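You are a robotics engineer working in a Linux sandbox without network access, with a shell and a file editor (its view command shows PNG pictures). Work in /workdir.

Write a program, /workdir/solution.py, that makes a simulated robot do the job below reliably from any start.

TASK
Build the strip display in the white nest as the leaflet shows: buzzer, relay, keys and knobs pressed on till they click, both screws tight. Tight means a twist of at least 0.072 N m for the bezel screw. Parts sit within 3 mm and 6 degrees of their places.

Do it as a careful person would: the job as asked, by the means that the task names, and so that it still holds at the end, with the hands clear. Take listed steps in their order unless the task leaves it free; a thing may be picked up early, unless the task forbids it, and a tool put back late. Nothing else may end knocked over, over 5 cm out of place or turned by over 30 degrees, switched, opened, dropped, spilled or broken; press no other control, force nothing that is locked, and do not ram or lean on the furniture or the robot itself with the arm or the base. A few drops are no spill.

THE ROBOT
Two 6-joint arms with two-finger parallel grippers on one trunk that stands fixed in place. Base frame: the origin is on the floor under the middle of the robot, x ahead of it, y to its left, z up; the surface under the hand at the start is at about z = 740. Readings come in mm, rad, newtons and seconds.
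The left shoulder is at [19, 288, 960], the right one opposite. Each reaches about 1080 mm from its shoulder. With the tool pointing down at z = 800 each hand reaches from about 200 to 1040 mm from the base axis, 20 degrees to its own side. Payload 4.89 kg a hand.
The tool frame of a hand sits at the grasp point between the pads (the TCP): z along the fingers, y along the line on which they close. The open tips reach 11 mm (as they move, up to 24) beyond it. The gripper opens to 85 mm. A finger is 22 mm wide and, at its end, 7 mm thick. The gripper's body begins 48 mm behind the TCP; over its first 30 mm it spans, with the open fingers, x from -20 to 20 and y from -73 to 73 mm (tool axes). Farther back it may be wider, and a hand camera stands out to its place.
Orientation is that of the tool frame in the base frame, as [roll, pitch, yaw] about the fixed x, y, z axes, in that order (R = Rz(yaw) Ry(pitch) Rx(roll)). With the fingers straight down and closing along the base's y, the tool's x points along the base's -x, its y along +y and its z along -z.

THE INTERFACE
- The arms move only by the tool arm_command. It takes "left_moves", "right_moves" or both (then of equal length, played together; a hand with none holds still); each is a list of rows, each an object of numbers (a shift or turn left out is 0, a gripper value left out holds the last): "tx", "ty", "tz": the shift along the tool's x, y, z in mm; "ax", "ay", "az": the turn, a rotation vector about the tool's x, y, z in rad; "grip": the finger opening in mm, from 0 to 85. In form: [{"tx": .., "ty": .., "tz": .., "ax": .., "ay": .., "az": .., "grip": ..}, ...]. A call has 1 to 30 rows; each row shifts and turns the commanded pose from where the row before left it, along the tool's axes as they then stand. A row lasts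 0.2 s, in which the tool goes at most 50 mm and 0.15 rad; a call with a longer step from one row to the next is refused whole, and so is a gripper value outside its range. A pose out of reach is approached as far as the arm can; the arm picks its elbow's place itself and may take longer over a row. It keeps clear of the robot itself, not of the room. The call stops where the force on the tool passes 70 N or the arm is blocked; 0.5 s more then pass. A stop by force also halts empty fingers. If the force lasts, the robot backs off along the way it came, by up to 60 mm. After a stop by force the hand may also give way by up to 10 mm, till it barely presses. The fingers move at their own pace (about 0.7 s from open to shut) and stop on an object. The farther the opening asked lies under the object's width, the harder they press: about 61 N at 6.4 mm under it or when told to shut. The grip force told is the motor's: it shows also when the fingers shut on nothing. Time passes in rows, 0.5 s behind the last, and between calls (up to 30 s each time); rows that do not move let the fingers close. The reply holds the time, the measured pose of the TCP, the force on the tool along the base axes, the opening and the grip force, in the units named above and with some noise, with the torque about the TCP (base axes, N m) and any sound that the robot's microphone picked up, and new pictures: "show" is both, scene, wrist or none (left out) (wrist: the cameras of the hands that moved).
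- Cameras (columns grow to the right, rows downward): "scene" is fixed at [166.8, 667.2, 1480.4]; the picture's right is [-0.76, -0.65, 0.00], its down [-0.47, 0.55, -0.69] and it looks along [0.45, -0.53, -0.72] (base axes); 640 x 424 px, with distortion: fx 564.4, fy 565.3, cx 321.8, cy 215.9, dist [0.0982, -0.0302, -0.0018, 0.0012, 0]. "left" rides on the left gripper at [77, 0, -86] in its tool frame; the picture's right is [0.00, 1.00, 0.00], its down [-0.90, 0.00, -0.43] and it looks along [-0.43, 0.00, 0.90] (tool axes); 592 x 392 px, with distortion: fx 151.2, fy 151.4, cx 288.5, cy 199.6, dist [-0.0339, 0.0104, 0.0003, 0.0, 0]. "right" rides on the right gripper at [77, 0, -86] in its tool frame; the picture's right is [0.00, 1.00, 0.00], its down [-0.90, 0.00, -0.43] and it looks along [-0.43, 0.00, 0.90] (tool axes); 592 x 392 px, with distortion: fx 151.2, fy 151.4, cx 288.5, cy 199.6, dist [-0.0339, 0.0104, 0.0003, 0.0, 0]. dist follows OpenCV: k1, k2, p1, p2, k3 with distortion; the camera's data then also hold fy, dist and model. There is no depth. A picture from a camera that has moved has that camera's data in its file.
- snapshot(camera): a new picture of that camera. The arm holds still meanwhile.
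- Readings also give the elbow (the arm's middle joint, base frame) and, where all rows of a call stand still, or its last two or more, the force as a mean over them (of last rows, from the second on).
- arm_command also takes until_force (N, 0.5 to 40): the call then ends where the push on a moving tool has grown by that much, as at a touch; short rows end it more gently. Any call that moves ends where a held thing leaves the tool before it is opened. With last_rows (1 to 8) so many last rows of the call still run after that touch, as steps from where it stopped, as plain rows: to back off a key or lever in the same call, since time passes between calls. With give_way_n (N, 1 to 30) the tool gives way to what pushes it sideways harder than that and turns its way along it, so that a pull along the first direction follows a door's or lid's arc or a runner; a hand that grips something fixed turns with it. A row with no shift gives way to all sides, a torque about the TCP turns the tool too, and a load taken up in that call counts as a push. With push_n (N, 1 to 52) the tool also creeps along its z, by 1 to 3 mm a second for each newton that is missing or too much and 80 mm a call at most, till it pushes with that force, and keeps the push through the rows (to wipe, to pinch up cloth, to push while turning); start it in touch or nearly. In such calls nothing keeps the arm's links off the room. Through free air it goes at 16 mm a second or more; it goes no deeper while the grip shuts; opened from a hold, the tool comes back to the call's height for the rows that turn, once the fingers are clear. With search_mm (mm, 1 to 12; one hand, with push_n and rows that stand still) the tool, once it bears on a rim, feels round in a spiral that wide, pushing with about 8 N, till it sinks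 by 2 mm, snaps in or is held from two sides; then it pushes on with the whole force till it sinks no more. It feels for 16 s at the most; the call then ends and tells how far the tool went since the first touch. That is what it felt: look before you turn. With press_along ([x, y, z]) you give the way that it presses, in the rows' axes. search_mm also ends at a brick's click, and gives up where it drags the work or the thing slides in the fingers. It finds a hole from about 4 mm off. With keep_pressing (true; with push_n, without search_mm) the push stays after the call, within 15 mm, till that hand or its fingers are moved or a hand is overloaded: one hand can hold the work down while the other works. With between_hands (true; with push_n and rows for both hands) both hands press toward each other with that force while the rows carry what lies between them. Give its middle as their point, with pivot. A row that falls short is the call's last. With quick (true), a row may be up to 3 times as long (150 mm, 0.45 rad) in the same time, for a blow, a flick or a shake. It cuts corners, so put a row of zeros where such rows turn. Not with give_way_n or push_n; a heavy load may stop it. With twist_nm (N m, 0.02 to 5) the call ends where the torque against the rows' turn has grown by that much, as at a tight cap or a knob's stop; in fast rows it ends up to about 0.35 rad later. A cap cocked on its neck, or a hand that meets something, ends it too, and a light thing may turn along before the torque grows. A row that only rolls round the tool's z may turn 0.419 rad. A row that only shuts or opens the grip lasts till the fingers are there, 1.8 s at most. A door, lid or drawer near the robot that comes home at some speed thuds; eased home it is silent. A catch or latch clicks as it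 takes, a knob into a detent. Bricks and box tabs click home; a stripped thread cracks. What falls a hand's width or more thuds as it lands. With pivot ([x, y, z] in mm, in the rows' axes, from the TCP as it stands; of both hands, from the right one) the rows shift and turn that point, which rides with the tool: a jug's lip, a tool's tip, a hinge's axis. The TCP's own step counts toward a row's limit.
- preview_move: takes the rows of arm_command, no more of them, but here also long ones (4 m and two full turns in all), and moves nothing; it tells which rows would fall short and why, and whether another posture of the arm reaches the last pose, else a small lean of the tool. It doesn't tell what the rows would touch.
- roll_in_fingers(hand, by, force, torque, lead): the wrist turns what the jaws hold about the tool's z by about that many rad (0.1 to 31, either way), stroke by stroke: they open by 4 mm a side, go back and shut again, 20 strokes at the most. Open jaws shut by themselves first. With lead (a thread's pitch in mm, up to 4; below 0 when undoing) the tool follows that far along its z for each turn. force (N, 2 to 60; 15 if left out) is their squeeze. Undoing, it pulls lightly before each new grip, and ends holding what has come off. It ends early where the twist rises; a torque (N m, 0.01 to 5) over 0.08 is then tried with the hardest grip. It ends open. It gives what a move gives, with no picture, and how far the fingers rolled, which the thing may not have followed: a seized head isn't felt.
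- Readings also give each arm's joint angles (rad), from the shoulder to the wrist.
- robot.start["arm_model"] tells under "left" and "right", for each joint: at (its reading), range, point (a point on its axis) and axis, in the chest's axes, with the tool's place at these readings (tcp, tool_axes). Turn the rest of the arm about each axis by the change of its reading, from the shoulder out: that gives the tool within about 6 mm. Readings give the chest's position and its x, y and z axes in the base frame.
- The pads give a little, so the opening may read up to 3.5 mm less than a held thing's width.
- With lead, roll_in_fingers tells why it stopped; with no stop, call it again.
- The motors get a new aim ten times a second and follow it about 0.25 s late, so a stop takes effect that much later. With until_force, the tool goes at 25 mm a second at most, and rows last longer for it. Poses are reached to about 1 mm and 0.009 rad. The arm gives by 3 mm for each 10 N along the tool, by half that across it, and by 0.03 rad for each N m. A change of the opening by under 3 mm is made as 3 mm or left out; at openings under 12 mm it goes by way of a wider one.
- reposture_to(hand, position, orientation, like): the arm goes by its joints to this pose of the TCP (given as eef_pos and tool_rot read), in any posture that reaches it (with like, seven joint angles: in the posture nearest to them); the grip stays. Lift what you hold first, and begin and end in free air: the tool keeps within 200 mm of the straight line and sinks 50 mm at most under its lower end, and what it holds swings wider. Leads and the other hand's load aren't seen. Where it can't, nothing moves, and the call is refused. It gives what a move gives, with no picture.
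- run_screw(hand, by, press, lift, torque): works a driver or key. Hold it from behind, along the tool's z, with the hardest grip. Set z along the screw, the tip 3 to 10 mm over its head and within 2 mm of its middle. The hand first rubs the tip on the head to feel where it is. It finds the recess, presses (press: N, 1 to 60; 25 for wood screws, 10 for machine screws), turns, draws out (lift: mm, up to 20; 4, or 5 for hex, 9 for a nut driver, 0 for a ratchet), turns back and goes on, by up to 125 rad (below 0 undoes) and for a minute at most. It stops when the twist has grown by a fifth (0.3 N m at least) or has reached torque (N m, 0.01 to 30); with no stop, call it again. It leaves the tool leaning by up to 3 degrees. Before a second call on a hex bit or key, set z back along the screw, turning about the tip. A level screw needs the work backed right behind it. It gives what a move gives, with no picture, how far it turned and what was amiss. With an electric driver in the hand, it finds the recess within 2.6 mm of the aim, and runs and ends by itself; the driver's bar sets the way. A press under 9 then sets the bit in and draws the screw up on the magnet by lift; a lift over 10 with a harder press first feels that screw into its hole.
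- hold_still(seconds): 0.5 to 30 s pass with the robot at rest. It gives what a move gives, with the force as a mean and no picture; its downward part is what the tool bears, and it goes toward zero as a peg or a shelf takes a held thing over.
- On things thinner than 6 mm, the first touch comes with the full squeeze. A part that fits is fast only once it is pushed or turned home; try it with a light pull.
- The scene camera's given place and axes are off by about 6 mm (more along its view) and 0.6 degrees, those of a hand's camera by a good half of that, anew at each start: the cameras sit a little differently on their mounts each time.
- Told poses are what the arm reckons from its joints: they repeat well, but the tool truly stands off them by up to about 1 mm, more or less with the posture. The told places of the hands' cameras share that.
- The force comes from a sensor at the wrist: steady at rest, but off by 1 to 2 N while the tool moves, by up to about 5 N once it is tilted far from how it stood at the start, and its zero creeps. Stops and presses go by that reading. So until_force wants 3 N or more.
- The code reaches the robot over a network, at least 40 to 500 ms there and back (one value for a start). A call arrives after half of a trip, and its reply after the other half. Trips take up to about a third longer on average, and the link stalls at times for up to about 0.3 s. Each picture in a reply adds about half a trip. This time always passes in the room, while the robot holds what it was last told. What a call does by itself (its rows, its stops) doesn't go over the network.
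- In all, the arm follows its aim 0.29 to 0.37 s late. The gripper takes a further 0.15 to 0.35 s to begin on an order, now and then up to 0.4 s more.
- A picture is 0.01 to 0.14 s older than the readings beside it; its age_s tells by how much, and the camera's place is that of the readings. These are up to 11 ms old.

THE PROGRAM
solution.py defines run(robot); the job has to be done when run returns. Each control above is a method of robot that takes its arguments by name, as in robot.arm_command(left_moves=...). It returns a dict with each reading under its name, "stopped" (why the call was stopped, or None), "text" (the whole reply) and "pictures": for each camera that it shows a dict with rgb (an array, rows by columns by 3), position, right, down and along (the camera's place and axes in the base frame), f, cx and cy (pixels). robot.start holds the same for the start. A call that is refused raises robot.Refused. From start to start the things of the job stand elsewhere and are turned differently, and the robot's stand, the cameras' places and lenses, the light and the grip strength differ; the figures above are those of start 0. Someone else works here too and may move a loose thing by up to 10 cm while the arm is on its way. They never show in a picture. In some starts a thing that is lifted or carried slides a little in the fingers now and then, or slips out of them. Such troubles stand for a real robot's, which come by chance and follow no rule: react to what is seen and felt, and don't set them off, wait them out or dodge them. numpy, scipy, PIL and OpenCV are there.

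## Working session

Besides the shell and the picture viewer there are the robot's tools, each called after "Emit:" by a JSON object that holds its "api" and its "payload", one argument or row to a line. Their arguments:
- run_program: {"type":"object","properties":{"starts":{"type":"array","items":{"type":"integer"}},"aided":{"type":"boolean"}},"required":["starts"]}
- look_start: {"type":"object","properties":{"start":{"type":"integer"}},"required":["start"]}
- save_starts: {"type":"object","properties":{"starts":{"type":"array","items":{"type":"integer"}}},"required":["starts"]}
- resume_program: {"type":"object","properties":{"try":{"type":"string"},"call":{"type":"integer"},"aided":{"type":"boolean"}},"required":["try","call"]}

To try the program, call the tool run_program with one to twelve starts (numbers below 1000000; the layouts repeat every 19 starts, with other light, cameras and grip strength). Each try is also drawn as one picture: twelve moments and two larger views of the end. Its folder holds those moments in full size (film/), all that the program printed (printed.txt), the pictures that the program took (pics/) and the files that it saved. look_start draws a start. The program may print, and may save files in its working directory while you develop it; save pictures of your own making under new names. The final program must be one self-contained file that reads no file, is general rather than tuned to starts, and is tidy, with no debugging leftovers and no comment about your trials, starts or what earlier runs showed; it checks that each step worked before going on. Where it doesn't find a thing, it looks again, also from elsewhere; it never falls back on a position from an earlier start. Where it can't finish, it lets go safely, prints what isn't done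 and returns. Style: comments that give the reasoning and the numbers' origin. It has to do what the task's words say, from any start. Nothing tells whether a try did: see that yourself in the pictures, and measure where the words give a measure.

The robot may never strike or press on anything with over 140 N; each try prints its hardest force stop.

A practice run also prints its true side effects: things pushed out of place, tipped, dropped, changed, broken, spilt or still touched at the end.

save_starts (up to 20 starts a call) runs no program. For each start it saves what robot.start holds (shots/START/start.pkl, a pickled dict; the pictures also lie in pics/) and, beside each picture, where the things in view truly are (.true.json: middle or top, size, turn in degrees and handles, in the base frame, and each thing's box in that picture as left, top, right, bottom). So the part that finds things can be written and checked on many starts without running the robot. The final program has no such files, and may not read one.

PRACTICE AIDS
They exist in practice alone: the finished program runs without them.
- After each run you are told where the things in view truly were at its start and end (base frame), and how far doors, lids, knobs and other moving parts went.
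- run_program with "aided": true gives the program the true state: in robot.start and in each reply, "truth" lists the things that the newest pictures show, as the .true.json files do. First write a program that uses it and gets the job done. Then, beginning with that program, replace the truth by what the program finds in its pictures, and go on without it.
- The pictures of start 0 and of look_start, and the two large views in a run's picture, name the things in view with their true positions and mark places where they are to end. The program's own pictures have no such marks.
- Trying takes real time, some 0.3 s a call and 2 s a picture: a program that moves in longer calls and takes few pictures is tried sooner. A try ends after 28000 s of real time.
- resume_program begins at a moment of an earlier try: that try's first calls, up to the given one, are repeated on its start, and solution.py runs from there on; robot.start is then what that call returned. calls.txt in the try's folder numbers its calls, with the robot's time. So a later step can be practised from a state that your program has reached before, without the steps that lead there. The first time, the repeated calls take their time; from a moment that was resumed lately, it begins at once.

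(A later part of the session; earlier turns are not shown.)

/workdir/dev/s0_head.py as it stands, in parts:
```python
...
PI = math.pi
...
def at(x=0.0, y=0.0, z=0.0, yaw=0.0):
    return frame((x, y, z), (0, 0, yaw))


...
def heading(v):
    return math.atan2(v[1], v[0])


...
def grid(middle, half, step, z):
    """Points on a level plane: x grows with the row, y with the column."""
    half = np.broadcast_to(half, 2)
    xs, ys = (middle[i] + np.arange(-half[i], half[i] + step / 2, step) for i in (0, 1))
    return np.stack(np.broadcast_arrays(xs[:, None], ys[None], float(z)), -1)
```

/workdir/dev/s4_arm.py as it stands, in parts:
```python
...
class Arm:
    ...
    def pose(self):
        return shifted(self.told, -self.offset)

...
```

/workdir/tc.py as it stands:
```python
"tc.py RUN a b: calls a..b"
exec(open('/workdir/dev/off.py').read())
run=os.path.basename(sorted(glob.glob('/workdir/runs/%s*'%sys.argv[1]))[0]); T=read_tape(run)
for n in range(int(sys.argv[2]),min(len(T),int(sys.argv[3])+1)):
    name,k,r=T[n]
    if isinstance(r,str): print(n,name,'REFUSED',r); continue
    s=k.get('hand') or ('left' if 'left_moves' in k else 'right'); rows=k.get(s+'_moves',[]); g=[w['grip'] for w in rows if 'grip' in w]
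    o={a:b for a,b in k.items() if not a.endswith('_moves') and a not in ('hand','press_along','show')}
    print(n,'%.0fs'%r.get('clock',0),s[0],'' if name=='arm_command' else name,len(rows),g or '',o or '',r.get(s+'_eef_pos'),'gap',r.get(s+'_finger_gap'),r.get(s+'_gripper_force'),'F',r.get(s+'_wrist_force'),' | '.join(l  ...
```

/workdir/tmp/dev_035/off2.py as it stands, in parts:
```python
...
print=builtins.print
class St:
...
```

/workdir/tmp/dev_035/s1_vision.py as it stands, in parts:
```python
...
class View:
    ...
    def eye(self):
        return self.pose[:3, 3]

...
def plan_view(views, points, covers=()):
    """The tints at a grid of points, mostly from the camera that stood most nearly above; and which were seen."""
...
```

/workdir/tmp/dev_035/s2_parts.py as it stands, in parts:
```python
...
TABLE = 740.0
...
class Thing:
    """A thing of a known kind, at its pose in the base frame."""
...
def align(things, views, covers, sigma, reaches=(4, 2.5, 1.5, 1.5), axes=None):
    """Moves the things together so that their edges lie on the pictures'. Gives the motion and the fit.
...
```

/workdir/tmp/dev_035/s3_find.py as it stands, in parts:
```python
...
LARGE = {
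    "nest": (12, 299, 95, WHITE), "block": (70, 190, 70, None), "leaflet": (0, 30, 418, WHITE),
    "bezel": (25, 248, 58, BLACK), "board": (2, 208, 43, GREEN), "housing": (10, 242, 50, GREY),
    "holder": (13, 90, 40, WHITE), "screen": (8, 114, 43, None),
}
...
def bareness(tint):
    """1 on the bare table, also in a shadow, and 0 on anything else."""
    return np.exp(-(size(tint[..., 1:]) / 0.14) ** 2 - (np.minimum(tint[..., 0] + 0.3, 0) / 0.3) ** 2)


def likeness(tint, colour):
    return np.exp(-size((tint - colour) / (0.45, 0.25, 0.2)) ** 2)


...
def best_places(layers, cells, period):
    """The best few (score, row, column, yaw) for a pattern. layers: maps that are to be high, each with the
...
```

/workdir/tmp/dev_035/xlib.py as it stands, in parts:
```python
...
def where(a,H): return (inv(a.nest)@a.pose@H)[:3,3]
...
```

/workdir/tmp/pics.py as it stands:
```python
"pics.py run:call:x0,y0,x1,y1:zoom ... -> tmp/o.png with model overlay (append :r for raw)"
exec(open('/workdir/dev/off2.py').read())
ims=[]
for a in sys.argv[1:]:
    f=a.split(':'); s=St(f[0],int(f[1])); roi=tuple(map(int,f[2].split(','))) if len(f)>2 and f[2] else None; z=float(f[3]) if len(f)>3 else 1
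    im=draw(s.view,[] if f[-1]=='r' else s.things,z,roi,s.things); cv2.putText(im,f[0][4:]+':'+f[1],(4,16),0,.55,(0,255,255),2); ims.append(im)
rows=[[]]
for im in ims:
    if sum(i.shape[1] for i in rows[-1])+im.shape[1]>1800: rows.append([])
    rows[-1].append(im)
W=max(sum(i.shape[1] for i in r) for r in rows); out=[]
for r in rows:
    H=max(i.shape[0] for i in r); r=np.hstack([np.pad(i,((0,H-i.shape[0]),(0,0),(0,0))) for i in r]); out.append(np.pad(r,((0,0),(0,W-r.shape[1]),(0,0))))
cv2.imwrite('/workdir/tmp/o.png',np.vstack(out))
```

Emit:
{"api": "run_program", "payload": {
  "starts": [34,35,36,37,38,60,50,70]
}}

```text
start 34: the program ran to its end; ended at 1136 s after 419 calls; force stops 0; side effects: none; picture: runs/036_start34/film.png
truly, at the start (base frame, mm): rear housing middle [598.0, 306.0, 755.0], turned -103.0 degrees; circuit board middle [505.0, 300.0, 757.0], turned -90.0 degrees; orange spacer middle [450.0, 43.0, 745.0], turned -86.0 degrees; orange spacer middle [453.0, -32.0, 745.0], turned 17.0 degrees; orange spacer middle [418.0, -134.0, 745.0], turned -123.0 degrees; orange spacer middle [428.0, -68.0, 745.0], turned 84.0 degrees; screen module middle [513.0, -274.0, 744.0], turned -87.0 degrees; front bezel middle [432.0, 235.0, 752.0], turned -89.0 degrees; round buzzer middle [629.0, -26.0, 745.0], turned -10.0 degrees; yellow relay middle [410.0, 10.0, 745.0], turned -24.0 degrees; red key cap middle [636.0, -130.0, 745.0], turned -88.0 degrees; blue key cap middle [455.0, -183.0, 745.0], turned 61.0 degrees; white key cap middle [375.0, -127.0, 745.0], turned 102.0 degrees; bezel screw middle [487.0, -403.0, 743.0], turned 160.0 degrees; bezel screw middle [363.0, -29.0, 743.0], turned 57.0 degrees; silver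 knob middle [346.0, -321.0, 747.0], turned 80.0 degrees
truly, at the end (base frame, mm): rear housing middle [535.0, 7.0, 767.0], turned -90.0 degrees; circuit board middle [535.0, 0.0, 778.0], turned -90.0 degrees; orange spacer middle [520.0, 71.0, 768.0], turned 31.0 degrees; orange spacer middle [549.0, -32.0, 768.0], turned -66.0 degrees; orange spacer middle [519.0, -31.0, 768.0], turned 68.0 degrees; screen module middle [534.0, 20.0, 778.0], turned -90.0 degrees; front bezel middle [535.0, 1.0, 773.0], turned -90.0 degrees; round buzzer middle [535.0, 52.0, 768.0], turned -103.0 degrees; yellow relay middle [535.0, 27.0, 768.0], turned -90.0 degrees; red key cap middle [547.0, -50.0, 777.0], turned 134.0 degrees; blue key cap middle [523.0, -50.0, 777.0], turned 171.0 degrees; white key cap middle [535.0, -67.0, 777.0], turned -90.0 degrees; bezel screw middle [535.0, 113.0, 779.0], turned -9.0 degrees; silver knob middle [535.0, -92.0, 793.0], turned 126.0 degrees; silver knob middle [535.0, 92.0, 793.0], turned -82.0 degrees
#367 A screw is tight: the clutch has clicked, and 0.101 N m stayed on the bit.
#382 A screw is tight: the clutch has clicked, and 0.109 N m stayed on the bit.
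#418 The strip display is built.

start 35: the program ran to its end; ended at 977 s after 385 calls; force stops 0; side effects: none; picture: runs/036_start35/film.png
truly, at the start (base frame, mm): rear housing middle [677.0, 371.0, 755.0], turned -94.0 degrees; circuit board middle [557.0, 404.0, 757.0], turned -90.0 degrees; orange spacer middle [480.0, 25.0, 745.0], turned 177.0 degrees; orange spacer middle [444.0, -23.0, 745.0], turned 153.0 degrees; orange spacer middle [507.0, 348.0, 745.0], turned -143.0 degrees; orange spacer middle [698.0, 103.0, 745.0], turned -31.0 degrees; screen module middle [600.0, -241.0, 744.0], turned 78.0 degrees; front bezel middle [451.0, 366.0, 752.0], turned 88.0 degrees; round buzzer middle [479.0, -95.0, 745.0], turned -92.0 degrees; yellow relay middle [507.0, 108.0, 745.0], turned -116.0 degrees; red key cap middle [698.0, -41.0, 745.0], turned -54.0 degrees; blue key cap middle [523.0, 171.0, 745.0], turned -148.0 degrees; white key cap middle [583.0, 242.0, 745.0], turned -11.0 degrees; bezel screw middle [441.0, -310.0, 743.0], turned 162.0 degrees; bezel screw middle [562.0, -60.0, 743.0], turned 113.0 degrees; silver knob middle [711.0, 52.0, 747.0], turned 169.0 degrees
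truly, at the end (base frame, mm): rear housing middle [635.0, 56.0, 767.0], turned -90.0 degrees; screen module middle [635.0, 69.0, 778.0], turned 89.0 degrees; front bezel middle [635.0, 51.0, 773.0], turned -90.0 degrees; red key cap middle [647.0, 0.0, 777.0], turned 150.0 degrees; blue key cap middle [623.0, 1.0, 777.0], turned 89.0 degrees; white key cap middle [635.0, -17.0, 777.0], turned 45.0 degrees; bezel screw middle [635.0, -62.0, 779.0], turned 167.0 degrees; bezel screw middle [635.0, 162.0, 779.0], turned -18.0 degrees; silver knob middle [636.0, 142.0, 793.0], turned 171.0 degrees; silver knob middle [635.0, -42.0, 793.0], turned 131.0 degrees
#177 Again, since the white key has left the fingers.
#331 A screw is tight: the clutch has clicked, and 0.094 N m stayed on the bit.
#346 A screw is tight: the clutch has clicked, and 0.105 N m stayed on the bit.
#367 Again, since the arm fell short of its aim.
#384 The strip display is built.

start 36: the program ran to its end; ended at 1172 s after 436 calls; force stops 0; side effects: none; picture: runs/036_start36/film.png
truly, at the start (base frame, mm): rear housing middle [691.0, 326.0, 755.0], turned -79.0 degrees; circuit board middle [537.0, 314.0, 757.0], turned -93.0 degrees; orange spacer middle [449.0, 112.0, 745.0], turned -23.0 degrees; orange spacer middle [417.0, -169.0, 745.0], turned 57.0 degrees; orange spacer middle [643.0, 102.0, 745.0], turned -18.0 degrees; orange spacer middle [401.0, 59.0, 745.0], turned -97.0 degrees; screen module middle [494.0, -361.0, 744.0], turned -176.0 degrees; front bezel middle [425.0, 336.0, 752.0], turned -102.0 degrees; round buzzer middle [721.0, -39.0, 745.0], turned 73.0 degrees; yellow relay middle [505.0, 39.0, 745.0], turned 144.0 degrees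; red key cap middle [688.0, 91.0, 745.0], turned 66.0 degrees; blue key cap middle [493.0, -14.0, 745.0], turned -47.0 degrees; white key cap middle [420.0, -72.0, 745.0], turned 171.0 degrees; bezel screw middle [404.0, -23.0, 743.0], turned -174.0 degrees; bezel screw middle [570.0, -212.0, 743.0], turned -62.0 degrees; silver knob middle [447.0, -127.0, 747.0], turned -84.0 degrees
truly, at the end (base frame, mm): rear housing middle [585.0, 6.0, 767.0], turned -90.0 degrees; circuit board middle [585.0, -1.0, 778.0], turned -90.0 degrees; screen module middle [585.0, 18.0, 778.0], turned 89.0 degrees; front bezel middle [585.0, 0.0, 773.0], turned -90.0 degrees; red key cap middle [596.0, -51.0, 777.0], turned -165.0 degrees; blue key cap middle [572.0, -50.0, 777.0], turned 128.0 degrees; white key cap middle [584.0, -68.0, 777.0], turned -61.0 degrees; bezel screw middle [585.0, 112.0, 779.0], turned -30.0 degrees; bezel screw middle [585.0, -112.0, 779.0], turned 8.0 degrees; silver knob middle [584.0, -93.0, 793.0], turned -58.0 degrees; silver knob middle [585.0, 91.0, 793.0], turned 31.0 degrees
#159 Again, since the white key isn't where it was.
#181 Again, since the white key has left the fingers.
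#318 Again, since the screw has left the fingers.
#370 A screw is tight: the clutch has clicked, and 0.118 N m stayed on the bit.
#400 A screw is tight: the clutch has clicked, and 0.106 N m stayed on the bit.
#435 The strip display is built.

start 37: the program ran to its end; ended at 1481 s after 494 calls; force stops 0; side effects: none; picture: runs/036_start37/film.png
truly, at the start (base frame, mm): rear housing middle [665.0, 414.0, 755.0], turned -102.0 degrees; circuit board middle [571.0, 304.0, 757.0], turned -88.0 degrees; orange spacer middle [447.0, 278.0, 745.0], turned 139.0 degrees; orange spacer middle [681.0, 217.0, 745.0], turned -76.0 degrees; orange spacer middle [629.0, 190.0, 745.0], turned -149.0 degrees; orange spacer middle [746.0, 213.0, 745.0], turned 68.0 degrees; screen module middle [639.0, -282.0, 744.0], turned -140.0 degrees; front bezel middle [414.0, 101.0, 752.0], turned 89.0 degrees; round buzzer middle [750.0, 90.0, 745.0], turned 97.0 degrees; yellow relay middle [672.0, 96.0, 745.0], turned 109.0 degrees; red key cap middle [490.0, 208.0, 745.0], turned -119.0 degrees; blue key cap middle [520.0, -24.0, 745.0], turned -144.0 degrees; white key cap middle [592.0, -165.0, 745.0], turned -143.0 degrees; bezel screw middle [688.0, -80.0, 743.0], turned 113.0 degrees; bezel screw middle [483.0, -112.0, 743.0], turned -103.0 degrees; silver knob middle [484.0, -391.0, 747.0], turned -177.0 degrees
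truly, at the end (base frame, mm): rear housing middle [585.0, 6.0, 767.0], turned -90.0 degrees; circuit board middle [585.0, 0.0, 778.0], turned -90.0 degrees; screen module middle [585.0, 19.0, 778.0], turned -90.0 degrees; front bezel middle [585.0, 1.0, 773.0], turned -90.0 degrees; red key cap middle [597.0, -50.0, 777.0], turned 89.0 degrees; blue key cap middle [573.0, -50.0, 777.0], turned 78.0 degrees; white key cap middle [585.0, -67.0, 777.0], turned 91.0 degrees; bezel screw middle [585.0, 112.0, 779.0], turned -7.0 degrees; bezel screw middle [585.0, -112.0, 779.0], turned -21.0 degrees; silver knob middle [584.0, -92.0, 793.0], turned -150.0 degrees; silver knob middle [585.0, 92.0, 793.0], turned 130.0 degrees
#309 Again, since the screw doesn't sit as it should.
#361 A screw is tight: the clutch has clicked, and 0.086 N m stayed on the bit.
#420 Again, since a screw isn't tight.
#458 A screw is tight: the clutch has clicked, and 0.126 N m stayed on the bit.
#493 The strip display is built.

start 38: the program ran to its end; ended at 1000 s after 377 calls; force stops 0; side effects: none; picture: runs/036_start38/film.png
truly, at the start (base frame, mm): rear housing middle [690.0, 324.0, 755.0], turned -103.0 degrees; circuit board middle [594.0, 350.0, 757.0], turned 91.0 degrees; orange spacer middle [455.0, -40.0, 745.0], turned -80.0 degrees; orange spacer middle [429.0, -160.0, 745.0], turned 143.0 degrees; orange spacer middle [520.0, -121.0, 745.0], turned 100.0 degrees; orange spacer middle [447.0, 200.0, 745.0], turned 54.0 degrees; screen module middle [599.0, -215.0, 744.0], turned -151.0 degrees; front bezel middle [505.0, 305.0, 752.0], turned -90.0 degrees; round buzzer middle [718.0, 88.0, 745.0], turned -45.0 degrees; yellow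 relay middle [767.0, -131.0, 745.0], turned -20.0 degrees; red key cap middle [622.0, -288.0, 745.0], turned 157.0 degrees; blue key cap middle [422.0, 34.0, 745.0], turned 164.0 degrees; white key cap middle [550.0, -356.0, 745.0], turned -55.0 degrees; bezel screw middle [536.0, 59.0, 743.0], turned 120.0 degrees; bezel screw middle [403.0, -34.0, 743.0], turned -131.0 degrees; silver knob middle [472.0, 107.0, 747.0], turned -19.0 degrees
truly, at the end (base frame, mm): rear housing middle [635.0, 6.0, 767.0], turned -90.0 degrees; screen module middle [635.0, 19.0, 778.0], turned -90.0 degrees; front bezel middle [635.0, 0.0, 773.0], turned -90.0 degrees; red key cap middle [647.0, -50.0, 777.0], turned 29.0 degrees; blue key cap middle [623.0, -50.0, 777.0], turned 75.0 degrees; white key cap middle [635.0, -67.0, 777.0], turned 90.0 degrees; silver knob middle [635.0, 92.0, 793.0], turned -48.0 degrees; silver knob middle [635.0, -92.0, 793.0], turned -147.0 degrees
#310 A screw is tight: the clutch has clicked, and 0.103 N m stayed on the bit.
#340 A screw is tight: the clutch has clicked, and 0.116 N m stayed on the bit.
#376 The strip display is built.

start 60: the program ran to its end; ended at 1037 s after 403 calls; force stops 0; side effects: none; picture: runs/036_start60/film.png
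truly, at the start (base frame, mm): rear housing middle [751.0, 226.0, 755.0], turned -169.0 degrees; circuit board middle [572.0, 198.0, 757.0], turned -97.0 degrees; orange spacer middle [491.0, 29.0, 745.0], turned 100.0 degrees; orange spacer middle [399.0, -167.0, 745.0], turned -153.0 degrees; orange spacer middle [409.0, -220.0, 745.0], turned -27.0 degrees; orange spacer middle [570.0, -285.0, 745.0], turned 54.0 degrees; screen module middle [481.0, -504.0, 744.0], turned -11.0 degrees; front bezel middle [419.0, 46.0, 752.0], turned 83.0 degrees; round buzzer middle [650.0, 149.0, 745.0], turned -162.0 degrees; yellow relay middle [502.0, -167.0, 745.0], turned -115.0 degrees; red key cap middle [397.0, -396.0, 745.0], turned -8.0 degrees; blue key cap middle [698.0, -47.0, 745.0], turned 83.0 degrees; white key cap middle [467.0, -277.0, 745.0], turned 128.0 degrees; bezel screw middle [516.0, -282.0, 743.0], turned -114.0 degrees; bezel screw middle [492.0, -216.0, 743.0], turned 98.0 degrees; silver knob middle [670.0, 36.0, 747.0], turned -110.0 degrees
truly, at the end (base frame, mm): rear housing middle [585.0, -94.0, 767.0], turned -90.0 degrees; circuit board middle [585.0, -101.0, 778.0], turned -90.0 degrees; orange spacer middle [600.0, -132.0, 768.0], turned -27.0 degrees; orange spacer middle [570.0, -132.0, 768.0], turned 24.0 degrees; screen module middle [585.0, -81.0, 778.0], turned 90.0 degrees; front bezel middle [585.0, -100.0, 773.0], turned -90.0 degrees; red key cap middle [596.0, -151.0, 777.0], turned -123.0 degrees; blue key cap middle [572.0, -151.0, 777.0], turned 166.0 degrees; white key cap middle [584.0, -168.0, 777.0], turned -106.0 degrees; bezel screw middle [585.0, -212.0, 779.0], turned 166.0 degrees; bezel screw middle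 [585.0, 12.0, 779.0], turned -29.0 degrees; silver knob middle [585.0, -9.0, 793.0], turned -112.0 degrees; silver knob middle [584.0, -193.0, 793.0], turned -136.0 degrees
#255 Again, since the screen doesn't sit as it should.
#353 A screw is tight: the clutch has clicked, and 0.091 N m stayed on the bit.
#368 A screw is tight: the clutch has clicked, and 0.107 N m stayed on the bit.
#402 The strip display is built.

start 50: the program ran to its end; ended at 264 s after 80 calls; force stops 0; side effects: none; picture: runs/036_start50/film.png
truly, at the start (base frame, mm): rear housing middle [652.0, 279.0, 755.0], turned -78.0 degrees; circuit board middle [550.0, 227.0, 757.0], turned -82.0 degrees; orange spacer middle [660.0, 77.0, 745.0], turned -3.0 degrees; orange spacer middle [471.0, -387.0, 745.0], turned -109.0 degrees; orange spacer middle [504.0, -177.0, 745.0], turned -163.0 degrees; orange spacer middle [505.0, -258.0, 745.0], turned 100.0 degrees; screen module middle [559.0, -270.0, 744.0], turned -81.0 degrees; front bezel middle [441.0, 319.0, 752.0], turned 91.0 degrees; round buzzer middle [686.0, 7.0, 745.0], turned -42.0 degrees; yellow relay middle [401.0, -156.0, 745.0], turned 52.0 degrees; red key cap middle [416.0, -212.0, 745.0], turned 27.0 degrees; blue key cap middle [477.0, -62.0, 745.0], turned 34.0 degrees; white key cap middle [653.0, -148.0, 745.0], turned 63.0 degrees; bezel screw middle [455.0, 116.0, 743.0], turned -98.0 degrees; bezel screw middle [629.0, -314.0, 743.0], turned -16.0 degrees; silver knob middle [497.0, 14.0, 747.0], turned -73.0 degrees
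truly, at the end (base frame, mm): rear housing middle [585.0, -44.0, 767.0], turned -90.0 degrees; circuit board middle [583.0, -51.0, 797.0], turned -90.0 degrees; orange spacer middle [660.0, 77.0, 745.0], turned -3.0 degrees; orange spacer middle [471.0, -387.0, 745.0], turned -109.0 degrees; orange spacer middle [504.0, -177.0, 745.0], turned -163.0 degrees; orange spacer middle [505.0, -258.0, 745.0], turned 100.0 degrees; screen module middle [559.0, -270.0, 744.0], turned -81.0 degrees; front bezel middle [441.0, 319.0, 752.0], turned 91.0 degrees; round buzzer middle [686.0, 7.0, 745.0], turned -42.0 degrees; yellow relay middle [401.0, -156.0, 745.0], turned 52.0 degrees; red key cap middle [416.0, -212.0, 745.0], turned 27.0 degrees; blue key cap middle [477.0, -62.0, 745.0], turned 34.0 degrees; white key cap middle [653.0, -148.0, 745.0], turned 63.0 degrees; bezel screw middle [455.0, 116.0, 743.0], turned -98.0 degrees; bezel screw middle [629.0, -314.0, 743.0], turned -16.0 degrees; silver knob middle [497.0, 14.0, 747.0], turned -73.0 degrees
#53 Again, since the board has left the fingers.
#71 Again, since the board can't be gripped where it is.
#72 Again, since the board can't be gripped where it is.
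#73 Again, since the board can't be gripped where it is.
#74 Again, since the board can't be gripped where it is.
#75 Again, since the board can't be gripped where it is.
#76 Again, since the board can't be gripped where it is.
#77 Again, since the board can't be gripped where it is.
#78 Again, since the board can't be gripped where it is.
#79 Again, since the board can't be gripped where it is.
#79 Stopped, since it went wrong ten times. Not done: the board at 0, 0 mm from the strip's middle, and the 16 steps after it.

start 70: the program ran to its end; ended at 1214 s after 452 calls; force stops 0; side effects: none; picture: runs/036_start70/film.png
truly, at the start (base frame, mm): rear housing middle [542.0, 277.0, 755.0], turned -67.0 degrees; circuit board middle [429.0, 357.0, 757.0], turned -88.0 degrees; orange spacer middle [586.0, 22.0, 745.0], turned 29.0 degrees; orange spacer middle [537.0, -106.0, 745.0], turned 68.0 degrees; orange spacer middle [244.0, 383.0, 745.0], turned 122.0 degrees; orange spacer middle [327.0, -58.0, 745.0], turned -69.0 degrees; screen module middle [311.0, -358.0, 744.0], turned -15.0 degrees; front bezel middle [304.0, 313.0, 752.0], turned -93.0 degrees; round buzzer middle [244.0, 228.0, 745.0], turned 19.0 degrees; yellow relay middle [247.0, 48.0, 745.0], turned 104.0 degrees; red key cap middle [375.0, -255.0, 745.0], turned -29.0 degrees; blue key cap middle [498.0, -14.0, 745.0], turned 140.0 degrees; white key cap middle [349.0, 120.0, 745.0], turned 148.0 degrees; bezel screw middle [280.0, -32.0, 743.0], turned -160.0 degrees; bezel screw middle [241.0, -276.0, 743.0], turned -67.0 degrees; silver knob middle [549.0, -38.0, 747.0], turned 138.0 degrees
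truly, at the end (base frame, mm): rear housing middle [435.0, 6.0, 767.0], turned -90.0 degrees; screen module middle [435.0, 19.0, 778.0], turned -90.0 degrees; front bezel middle [435.0, 0.0, 773.0], turned -90.0 degrees; red key cap middle [447.0, -50.0, 777.0], turned 121.0 degrees; blue key cap middle [423.0, -50.0, 777.0], turned -101.0 degrees; white key cap middle [435.0, -67.0, 777.0], turned -63.0 degrees; bezel screw middle [435.0, 112.0, 779.0], turned -14.0 degrees; silver knob middle [435.0, -92.0, 793.0], turned 137.0 degrees; silver knob middle [435.0, 92.0, 793.0], turned 161.0 degrees
#278 Again, since the arm fell short of its aim.
#398 A screw is tight: the clutch has clicked, and 0.107 N m stayed on the bit.
#415 A screw is tight: the clutch has clicked, and 0.110 N m stayed on the bit.
#451 The strip display is built.
```

```bash
cd /workdir; ./lg 036_start50 46 73 150; python3 tc.py 036_start50 50 54 120 | cut -c1-250; rm -f tmp/o.png; python3 tmp/pics.py 036_start50:55:100,40,500,320:2.2 036_start50:56:100,40,500,320:2.2 036_start50:71:100,40,500,320:2.2 036_start50:52:100,40,500,320:2.2 2>&1 | tail -1
```

```text
#46 find board [-0.37 -0.17] 1.0
#46 plan board ('left', 0.0, (4.4))
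#47 take board [ 0.06 -0.03] 0.99
#50 gap 15.9 16.2 [-0.1 0.2 0.1]
#52 work [ 0.65 -0.6 -0.24] -3.2 0.94 265
#52 load board 0 0 [ 0.2 -0.03 0.34] [ 3.55 -1.77 5.4 ] 0.95 263
#53 Again, since the board has left the fingers.
#56 fallen 5 [584.79 -31.92 779.81] [-0.02 0.01] 0.61 0.61 1136
#56 fallen 5 [584.76 -31.75 779.8 ] [ 0.02 -0.01] 0.6 0.6 1114
#56 fallen 35 [573.88 -50.58 792.99] [-0.02 0.49] 0.64 0.79 1066
#63 find board [0. 0.] 0.0
#71 find board [-0.43 0.55] 0.91
#71 plan board None
#71 plan board None
#71 Again, since the board can't be gripped where it is.
#72 find board [-0.29 1.04] 0.89
#72 plan board None
#72 plan board None
#72 Again, since the board can't be gripped where it is.
#73 find board [-0.11 -1.09] 0.93
#73 plan board None
#73 plan board None
#73 Again, since the board can't be gripped where it is.
50 168s l  1 [9.2]  [551.1, 224.4, 769.0] gap 15.9 60.4 F [-0.1, 0.2, 0.1] 
51 169s l  2   [550.7, 224.6, 784.7] gap 15.9 60.7 F [0.0, 0.1, -0.1] 
52 173s l  13   [506.2, -52.6, 822.9] gap 15.9 61.4 F [0.1, -0.4, 0.2] 
53 175s l  7   [587.0, -52.9, 823.5] gap 2.0 0.1 F [-0.8, 0.1, 0.7] stopped in row 7 (left hand): the held thing left the tool; the commanded pose is now the measured one
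54 178s l  7 [85.0]  [556.6, 8.7, 904.1] gap 85.3 0.0 F [0.3, -0.7, 0.2] 
```

View /workdir/tmp/o.png

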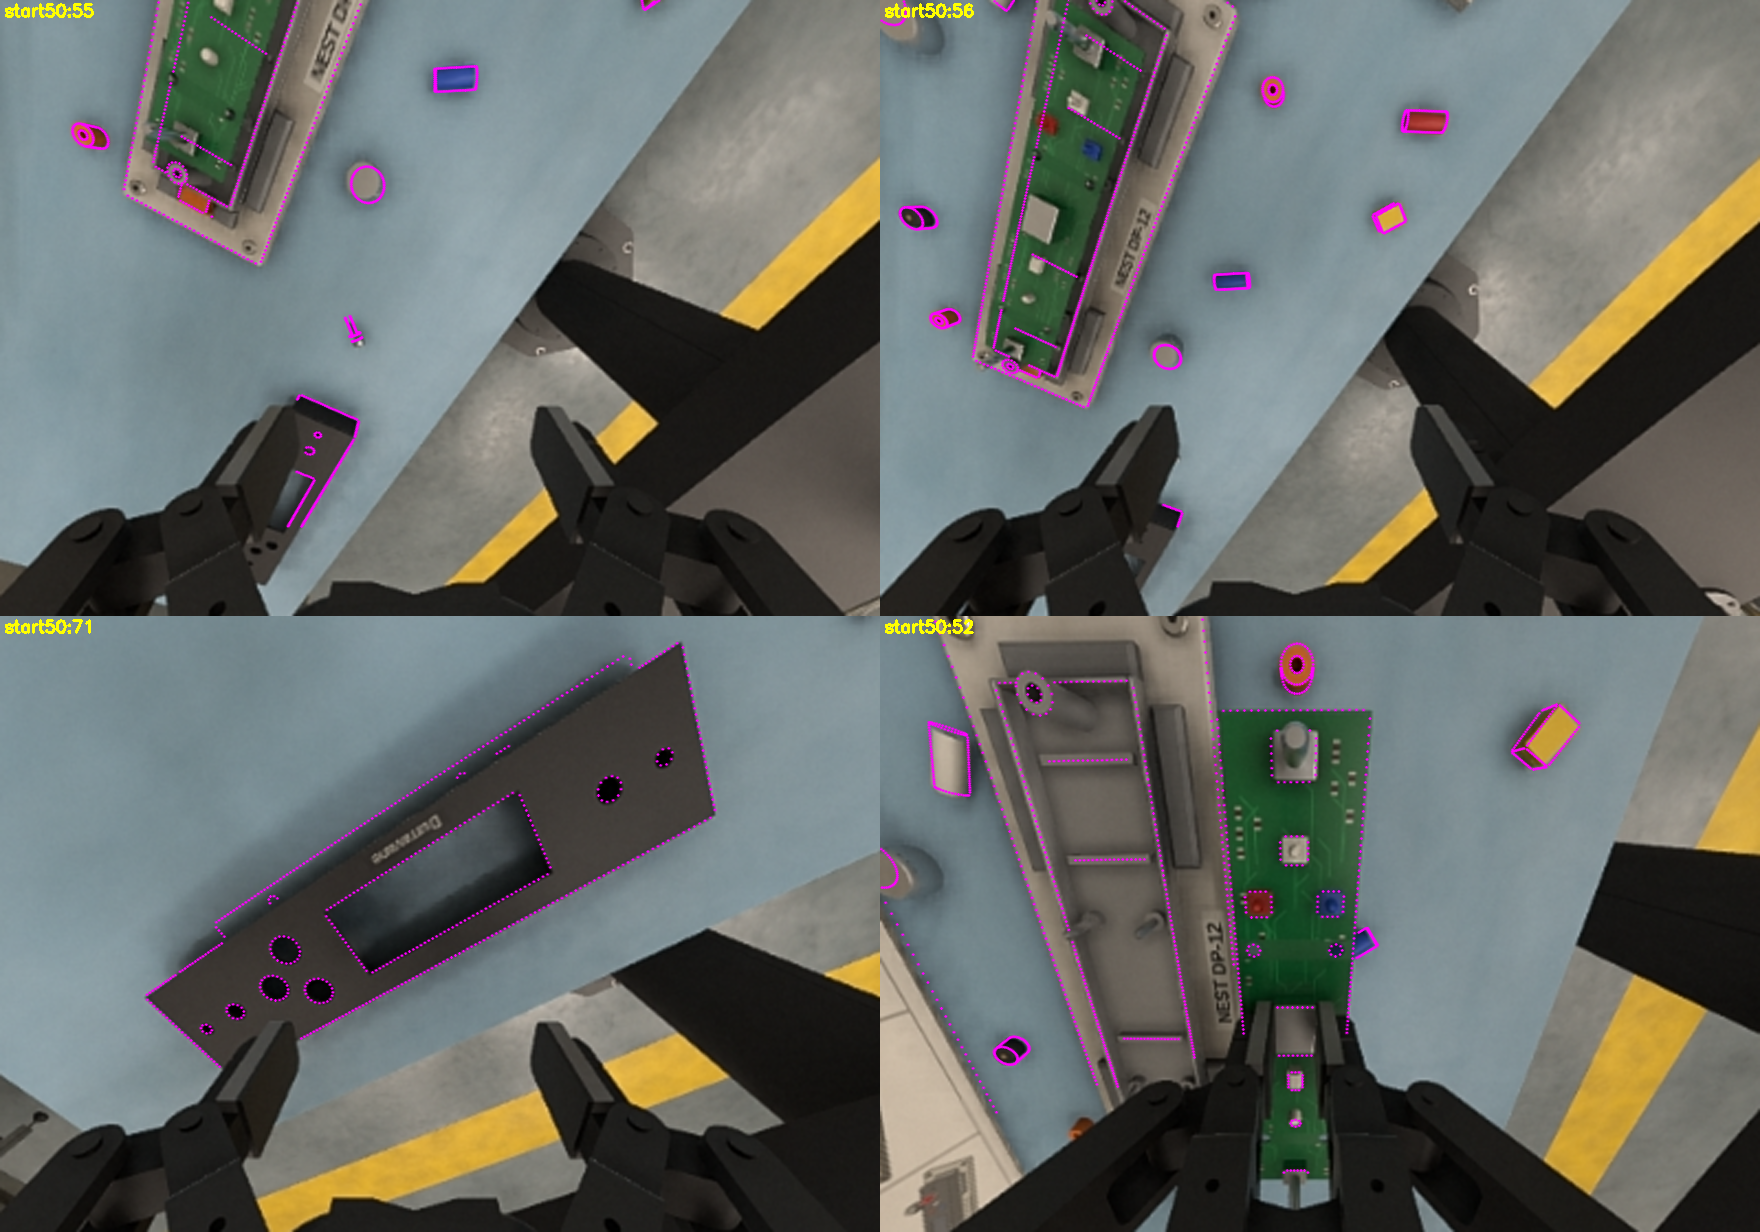

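```bash
cd /workdir && ./lg 036_start50 56 71 150 | head -30; cat > tmp/t1.py <<'E'
exec(open('/workdir/dev/off2.py').read())
for n in (57,64,70,72,79):
    s=St('036_start50',n); print(n,[(t.kind,t.pose[:3,3].round(1),t.pose[2,:2].round(2),round(heading(t.pose[:3,0]),2)) for t in s.large+s.built if t.kind in('board','housing')])
E
python3 tmp/t1.py
```

```text
#56 fallen 5 [584.79 -31.92 779.81] [-0.02 0.01] 0.61 0.61 1136
#56 fallen 5 [584.76 -31.75 779.8 ] [ 0.02 -0.01] 0.6 0.6 1114
#56 fallen 35 [573.88 -50.58 792.99] [-0.02 0.49] 0.64 0.79 1066
#63 find board [0. 0.] 0.0
#71 find board [-0.43 0.55] 0.91
#71 plan board None
#71 plan board None
#71 Again, since the board can't be gripped where it is.
57 [('housing', array([586.4, -50.4, 752. ]), array([-0.,  0.]), -1.57)]
64 [('board', array([449.9, 298.4, 740. ]), array([ 0., -0.]), 1.59), ('housing', array([586.4, -50.4, 752. ]), array([-0.,  0.]), -1.57)]
70 [('housing', array([586.4, -50.4, 752. ]), array([-0.,  0.]), -1.57)]
72 [('board', array([457.3, 301.1, 740. ]), array([-0., -0.]), -1.55), ('housing', array([586.4, -50.4, 752. ]), array([-0.,  0.]), -1.57)]
79 [('board', array([457.5, 299.9, 740. ]), array([-0., -0.]), -1.55), ('housing', array([586.4, -50.4, 752. ]), array([-0.,  0.]), -1.57)]
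```

```bash
cd /workdir && cat tmp/slips.py | head -30; grep -l "left the fingers" runs/*/log.txt | while read f; do echo $f $(grep -h "left the fingers" $f | sed 's/Again, since the//; s/has left the fingers.//' | tr '\n' ' '); done; ls tmp/*fall* 2>/dev/null
cat > tmp/t1.py <<'E'
exec(open('/workdir/dev/off2.py').read())
s=St('036_start50',56); views=[s.views[k] for k in (54,55,56)]
known=s.things; kind='board'
height,length,width,colour=LARGE[kind]
tall=[t for t in known if t.kind in ("block", "driver", "leaflet")]
cells = grid((0, 0), 4 * (math.hypot(length, width) // 8 + 6), 4, 0)
def outside(p): return (np.abs(p) - (length / 2, width / 2)).max(-1)
for lift in (5,20,35,45):
    points = grid((560,-50), 280, 4, TABLE + height + lift)
    tint, seen = plan_view(views, points, tall)
    like = np.where(seen, likeness(tint, colour) * (1 - bareness(tint)), 0.2)
    layers = [(like, lambda p: outside(p) < -1), (1 - like, lambda p: np.abs(outside(p) - 9) < 5)]
    for m, i, j, yaw in best_places(layers, cells, PI):
        for turn in (0,PI):
            thing = Thing(kind, at(*points[i, j, :2], TABLE + lift, yaw + turn)); o=[]
            for reaches in ((8, 6, 4, 3), (4, 2.5, 1.5, 1.5)):
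                motion, found = align([thing], views, tall, (6, 6, 8, 0.15, 0.08, 0.06), reaches, thing.pose)
                thing.pose = motion @ thing.pose; o+=[thing.pose[:3,3].round(1),thing.pose[2,:2].round(2),round(found.share,2)]
            print(lift,round(m,2),points[i,j],round(yaw+turn,2),*o)
t=Thing(kind,at(583,-51,780,-PI/2)); m,f=align([t],views,tall,(2,2,2,.03,.02,.02),axes=t.pose); print((m@t.pose)[:3,3],f.share,[v.eye.round() for v in views])
E
python3 tmp/t1.py
```

```text
exec(open('/workdir/dev/off2.py').read())
for d in sorted(glob.glob('/workdir/runs/0*/tape.pkl')):
    run=d.split('/')[-2]
    try: T=read_tape(run)
    except Exception as e: continue
    held=0; ev=[]; n_grip=0; prev=False; t0=0
    for n,e in enumerate(T):
        if isinstance(e[2],str) or 'clock' not in e[2]: continue
        r=e[2]; h=any(r[s+'_gripper_force']>8 and r[s+'_finger_gap']>3 for s in ('left','right'))
        if prev: held+=r['clock']-t0
        if h and not prev: n_grip+=1
        prev=h; t0=r['clock']
        if r.get('stopped') and 'left the tool' in r['stopped']: ev.append((n,n_grip,round(held),round(r['clock']),r.get('heard')))
    if n_grip: print(run,'grips',n_grip,'held s',round(held),ev)
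runs/026_start3/log.txt #50 Again, since a part
runs/031_start0/log.txt #39 Again, since a part
runs/033_start0/log.txt #257 bezel
runs/034_start29/log.txt #93 housing
runs/035_start42/log.txt #281 screw
runs/035_start51/log.txt #97 relay #182 blue key
runs/036_start35/log.txt #177 white key
runs/036_start36/log.txt #181 white key #318 screw
runs/036_start50/log.txt #53 board
5 0.24 [584. -30. 747.] 1.47 [584.3 -31.3 743.4] [ 0.19 -0.03] 0.44 [584.1 -32.5 742.8] [ 0.22 -0.06] 0.52
5 0.24 [584. -30. 747.] 4.61 [584.2 -31.5 743.3] [-0.19 -0.01] 0.45 [584.  -32.6 743.1] [-0.22  0.03] 0.54
5 0.18 [732. -50. 747.] 1.54 [752.8 -49.8 739.8] [-0.07 -0.44] 0.0 [752.8 -49.8 739.8] [-0.07 -0.44] 0.0
5 0.18 [732. -50. 747.] 4.68 [751.3 -46.  721. ] [ 0.11 -0.41] 0.0 [751.3 -46.  721. ] [ 0.11 -0.41] 0.0
5 0.18 [736. 114. 747.] 1.54 [759.5 119.5 738.8] [ 0.03 -0.5 ] 0.0 [759.5 119.5 738.8] [ 0.03 -0.5 ] 0.0
5 0.18 [736. 114. 747.] 4.68 [758.7 120.7 745.1] [-0.03  0.65] 0.0 [758.7 120.7 745.1] [-0.03  0.65] 0.0
20 0.25 [584. -38. 762.] 1.54 [582.9 -37.5 764.9] [-0.01  0.08] 0.51 [582.9 -37.5 764.4] [-0.03  0.09] 0.56
20 0.25 [584. -38. 762.] 4.68 [583.1 -36.4 765. ] [ 0.02 -0.06] 0.51 [582.9 -35.  766.1] [ 0.04 -0.03] 0.58
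20 0.18 [ 584. -134.  762.] 1.61 [ 584.1 -133.9  763.3] [-0. -0.] 0.52 [ 584.  -134.3  764.2] [-0.   -0.02] 0.57
20 0.18 [ 584. -134.  762.] 4.75 [ 584.  -132.1  762.4] [ 0.   -0.04] 0.49 [ 584.  -131.5  763.7] [ 0. -0.] 0.54
20 0.18 [724. -46. 762.] 1.54 [737.3 -43.  740.2] [0.03 0.59] 0.0 [737.3 -43.  740.2] [0.03 0.59] 0.0
20 0.18 [724. -46. 762.] 4.68 [735.6 -44.5 742. ] [ 0.04 -0.59] 0.0 [735.6 -44.5 742. ] [ 0.04 -0.59] 0.0
35 0.23 [584. -46. 777.] 1.54 [582.5 -46.  777.5] [ 0.01 -0.46] 0.47 [582.4 -45.7 778. ] [ 0.01 -0.48] 0.53
35 0.23 [584. -46. 777.] 4.68 [583.7 -50.2 777.1] [-0.02  0.28] 0.58 [583.8 -50.3 779.9] [-0.01  0.04] 0.84
35 0.18 [716. -42. 777.] 1.54 [738.3 -34.1 769. ] [ 0.03 -0.75] 0.0 [738.3 -34.1 769. ] [ 0.03 -0.75] 0.0
35 0.18 [716. -42. 777.] 4.68 [730.7 -37.8 779.4] [0.01 0.92] 0.31 [735.4 -36.  776.9] [-0.01  0.97] 0.44
35 0.18 [ 548. -246.  777.] 0.49 [ 548. -246.  775.] [0. 0.] 0.0 [ 548. -246.  775.] [0. 0.] 0.0
35 0.18 [ 548. -246.  777.] 3.63 [ 548. -246.  775.] [0. 0.] 0.0 [ 548. -246.  775.] [0. 0.] 0.0
45 0.22 [584. -50. 787.] 1.54 [584.  -50.5 780.2] [ 0.01 -0.03] 0.72 [583.8 -50.4 780.3] [ 0.01 -0.02] 0.77
45 0.22 [584. -50. 787.] 4.68 [583.9 -50.4 780.1] [-0.01  0.03] 0.91 [583.8 -50.4 780.3] [-0.01  0.02] 0.95
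45 0.18 [708. -38. 787.] 1.54 [724.6 -32.6 775.5] [ 0.02 -0.13] 0.46 [725.4 -32.2 776.1] [ 0.05 -0.21] 0.52
45 0.18 [708. -38. 787.] 4.68 [725.1 -35.1 773.5] [-0.05  0.08] 0.46 [725.6 -35.9 775.8] [-0.05  0.22] 0.52
45 0.18 [ 544. -242.  787.] 0.49 [ 544. -242.  785.] [0. 0.] 0.0 [ 544. -242.  785.] [0. 0.] 0.0
45 0.18 [ 544. -242.  787.] 3.63 [ 544. -242.  785.] [0. 0.] 0.0 [ 544. -242.  785.] [0. 0.] 0.0
[583.75 -50.36 780.27] 0.9541547277936963 [array([556., -67., 989.]), array([465.,   6., 990.]), array([ 465., -135.,  989.])]
```

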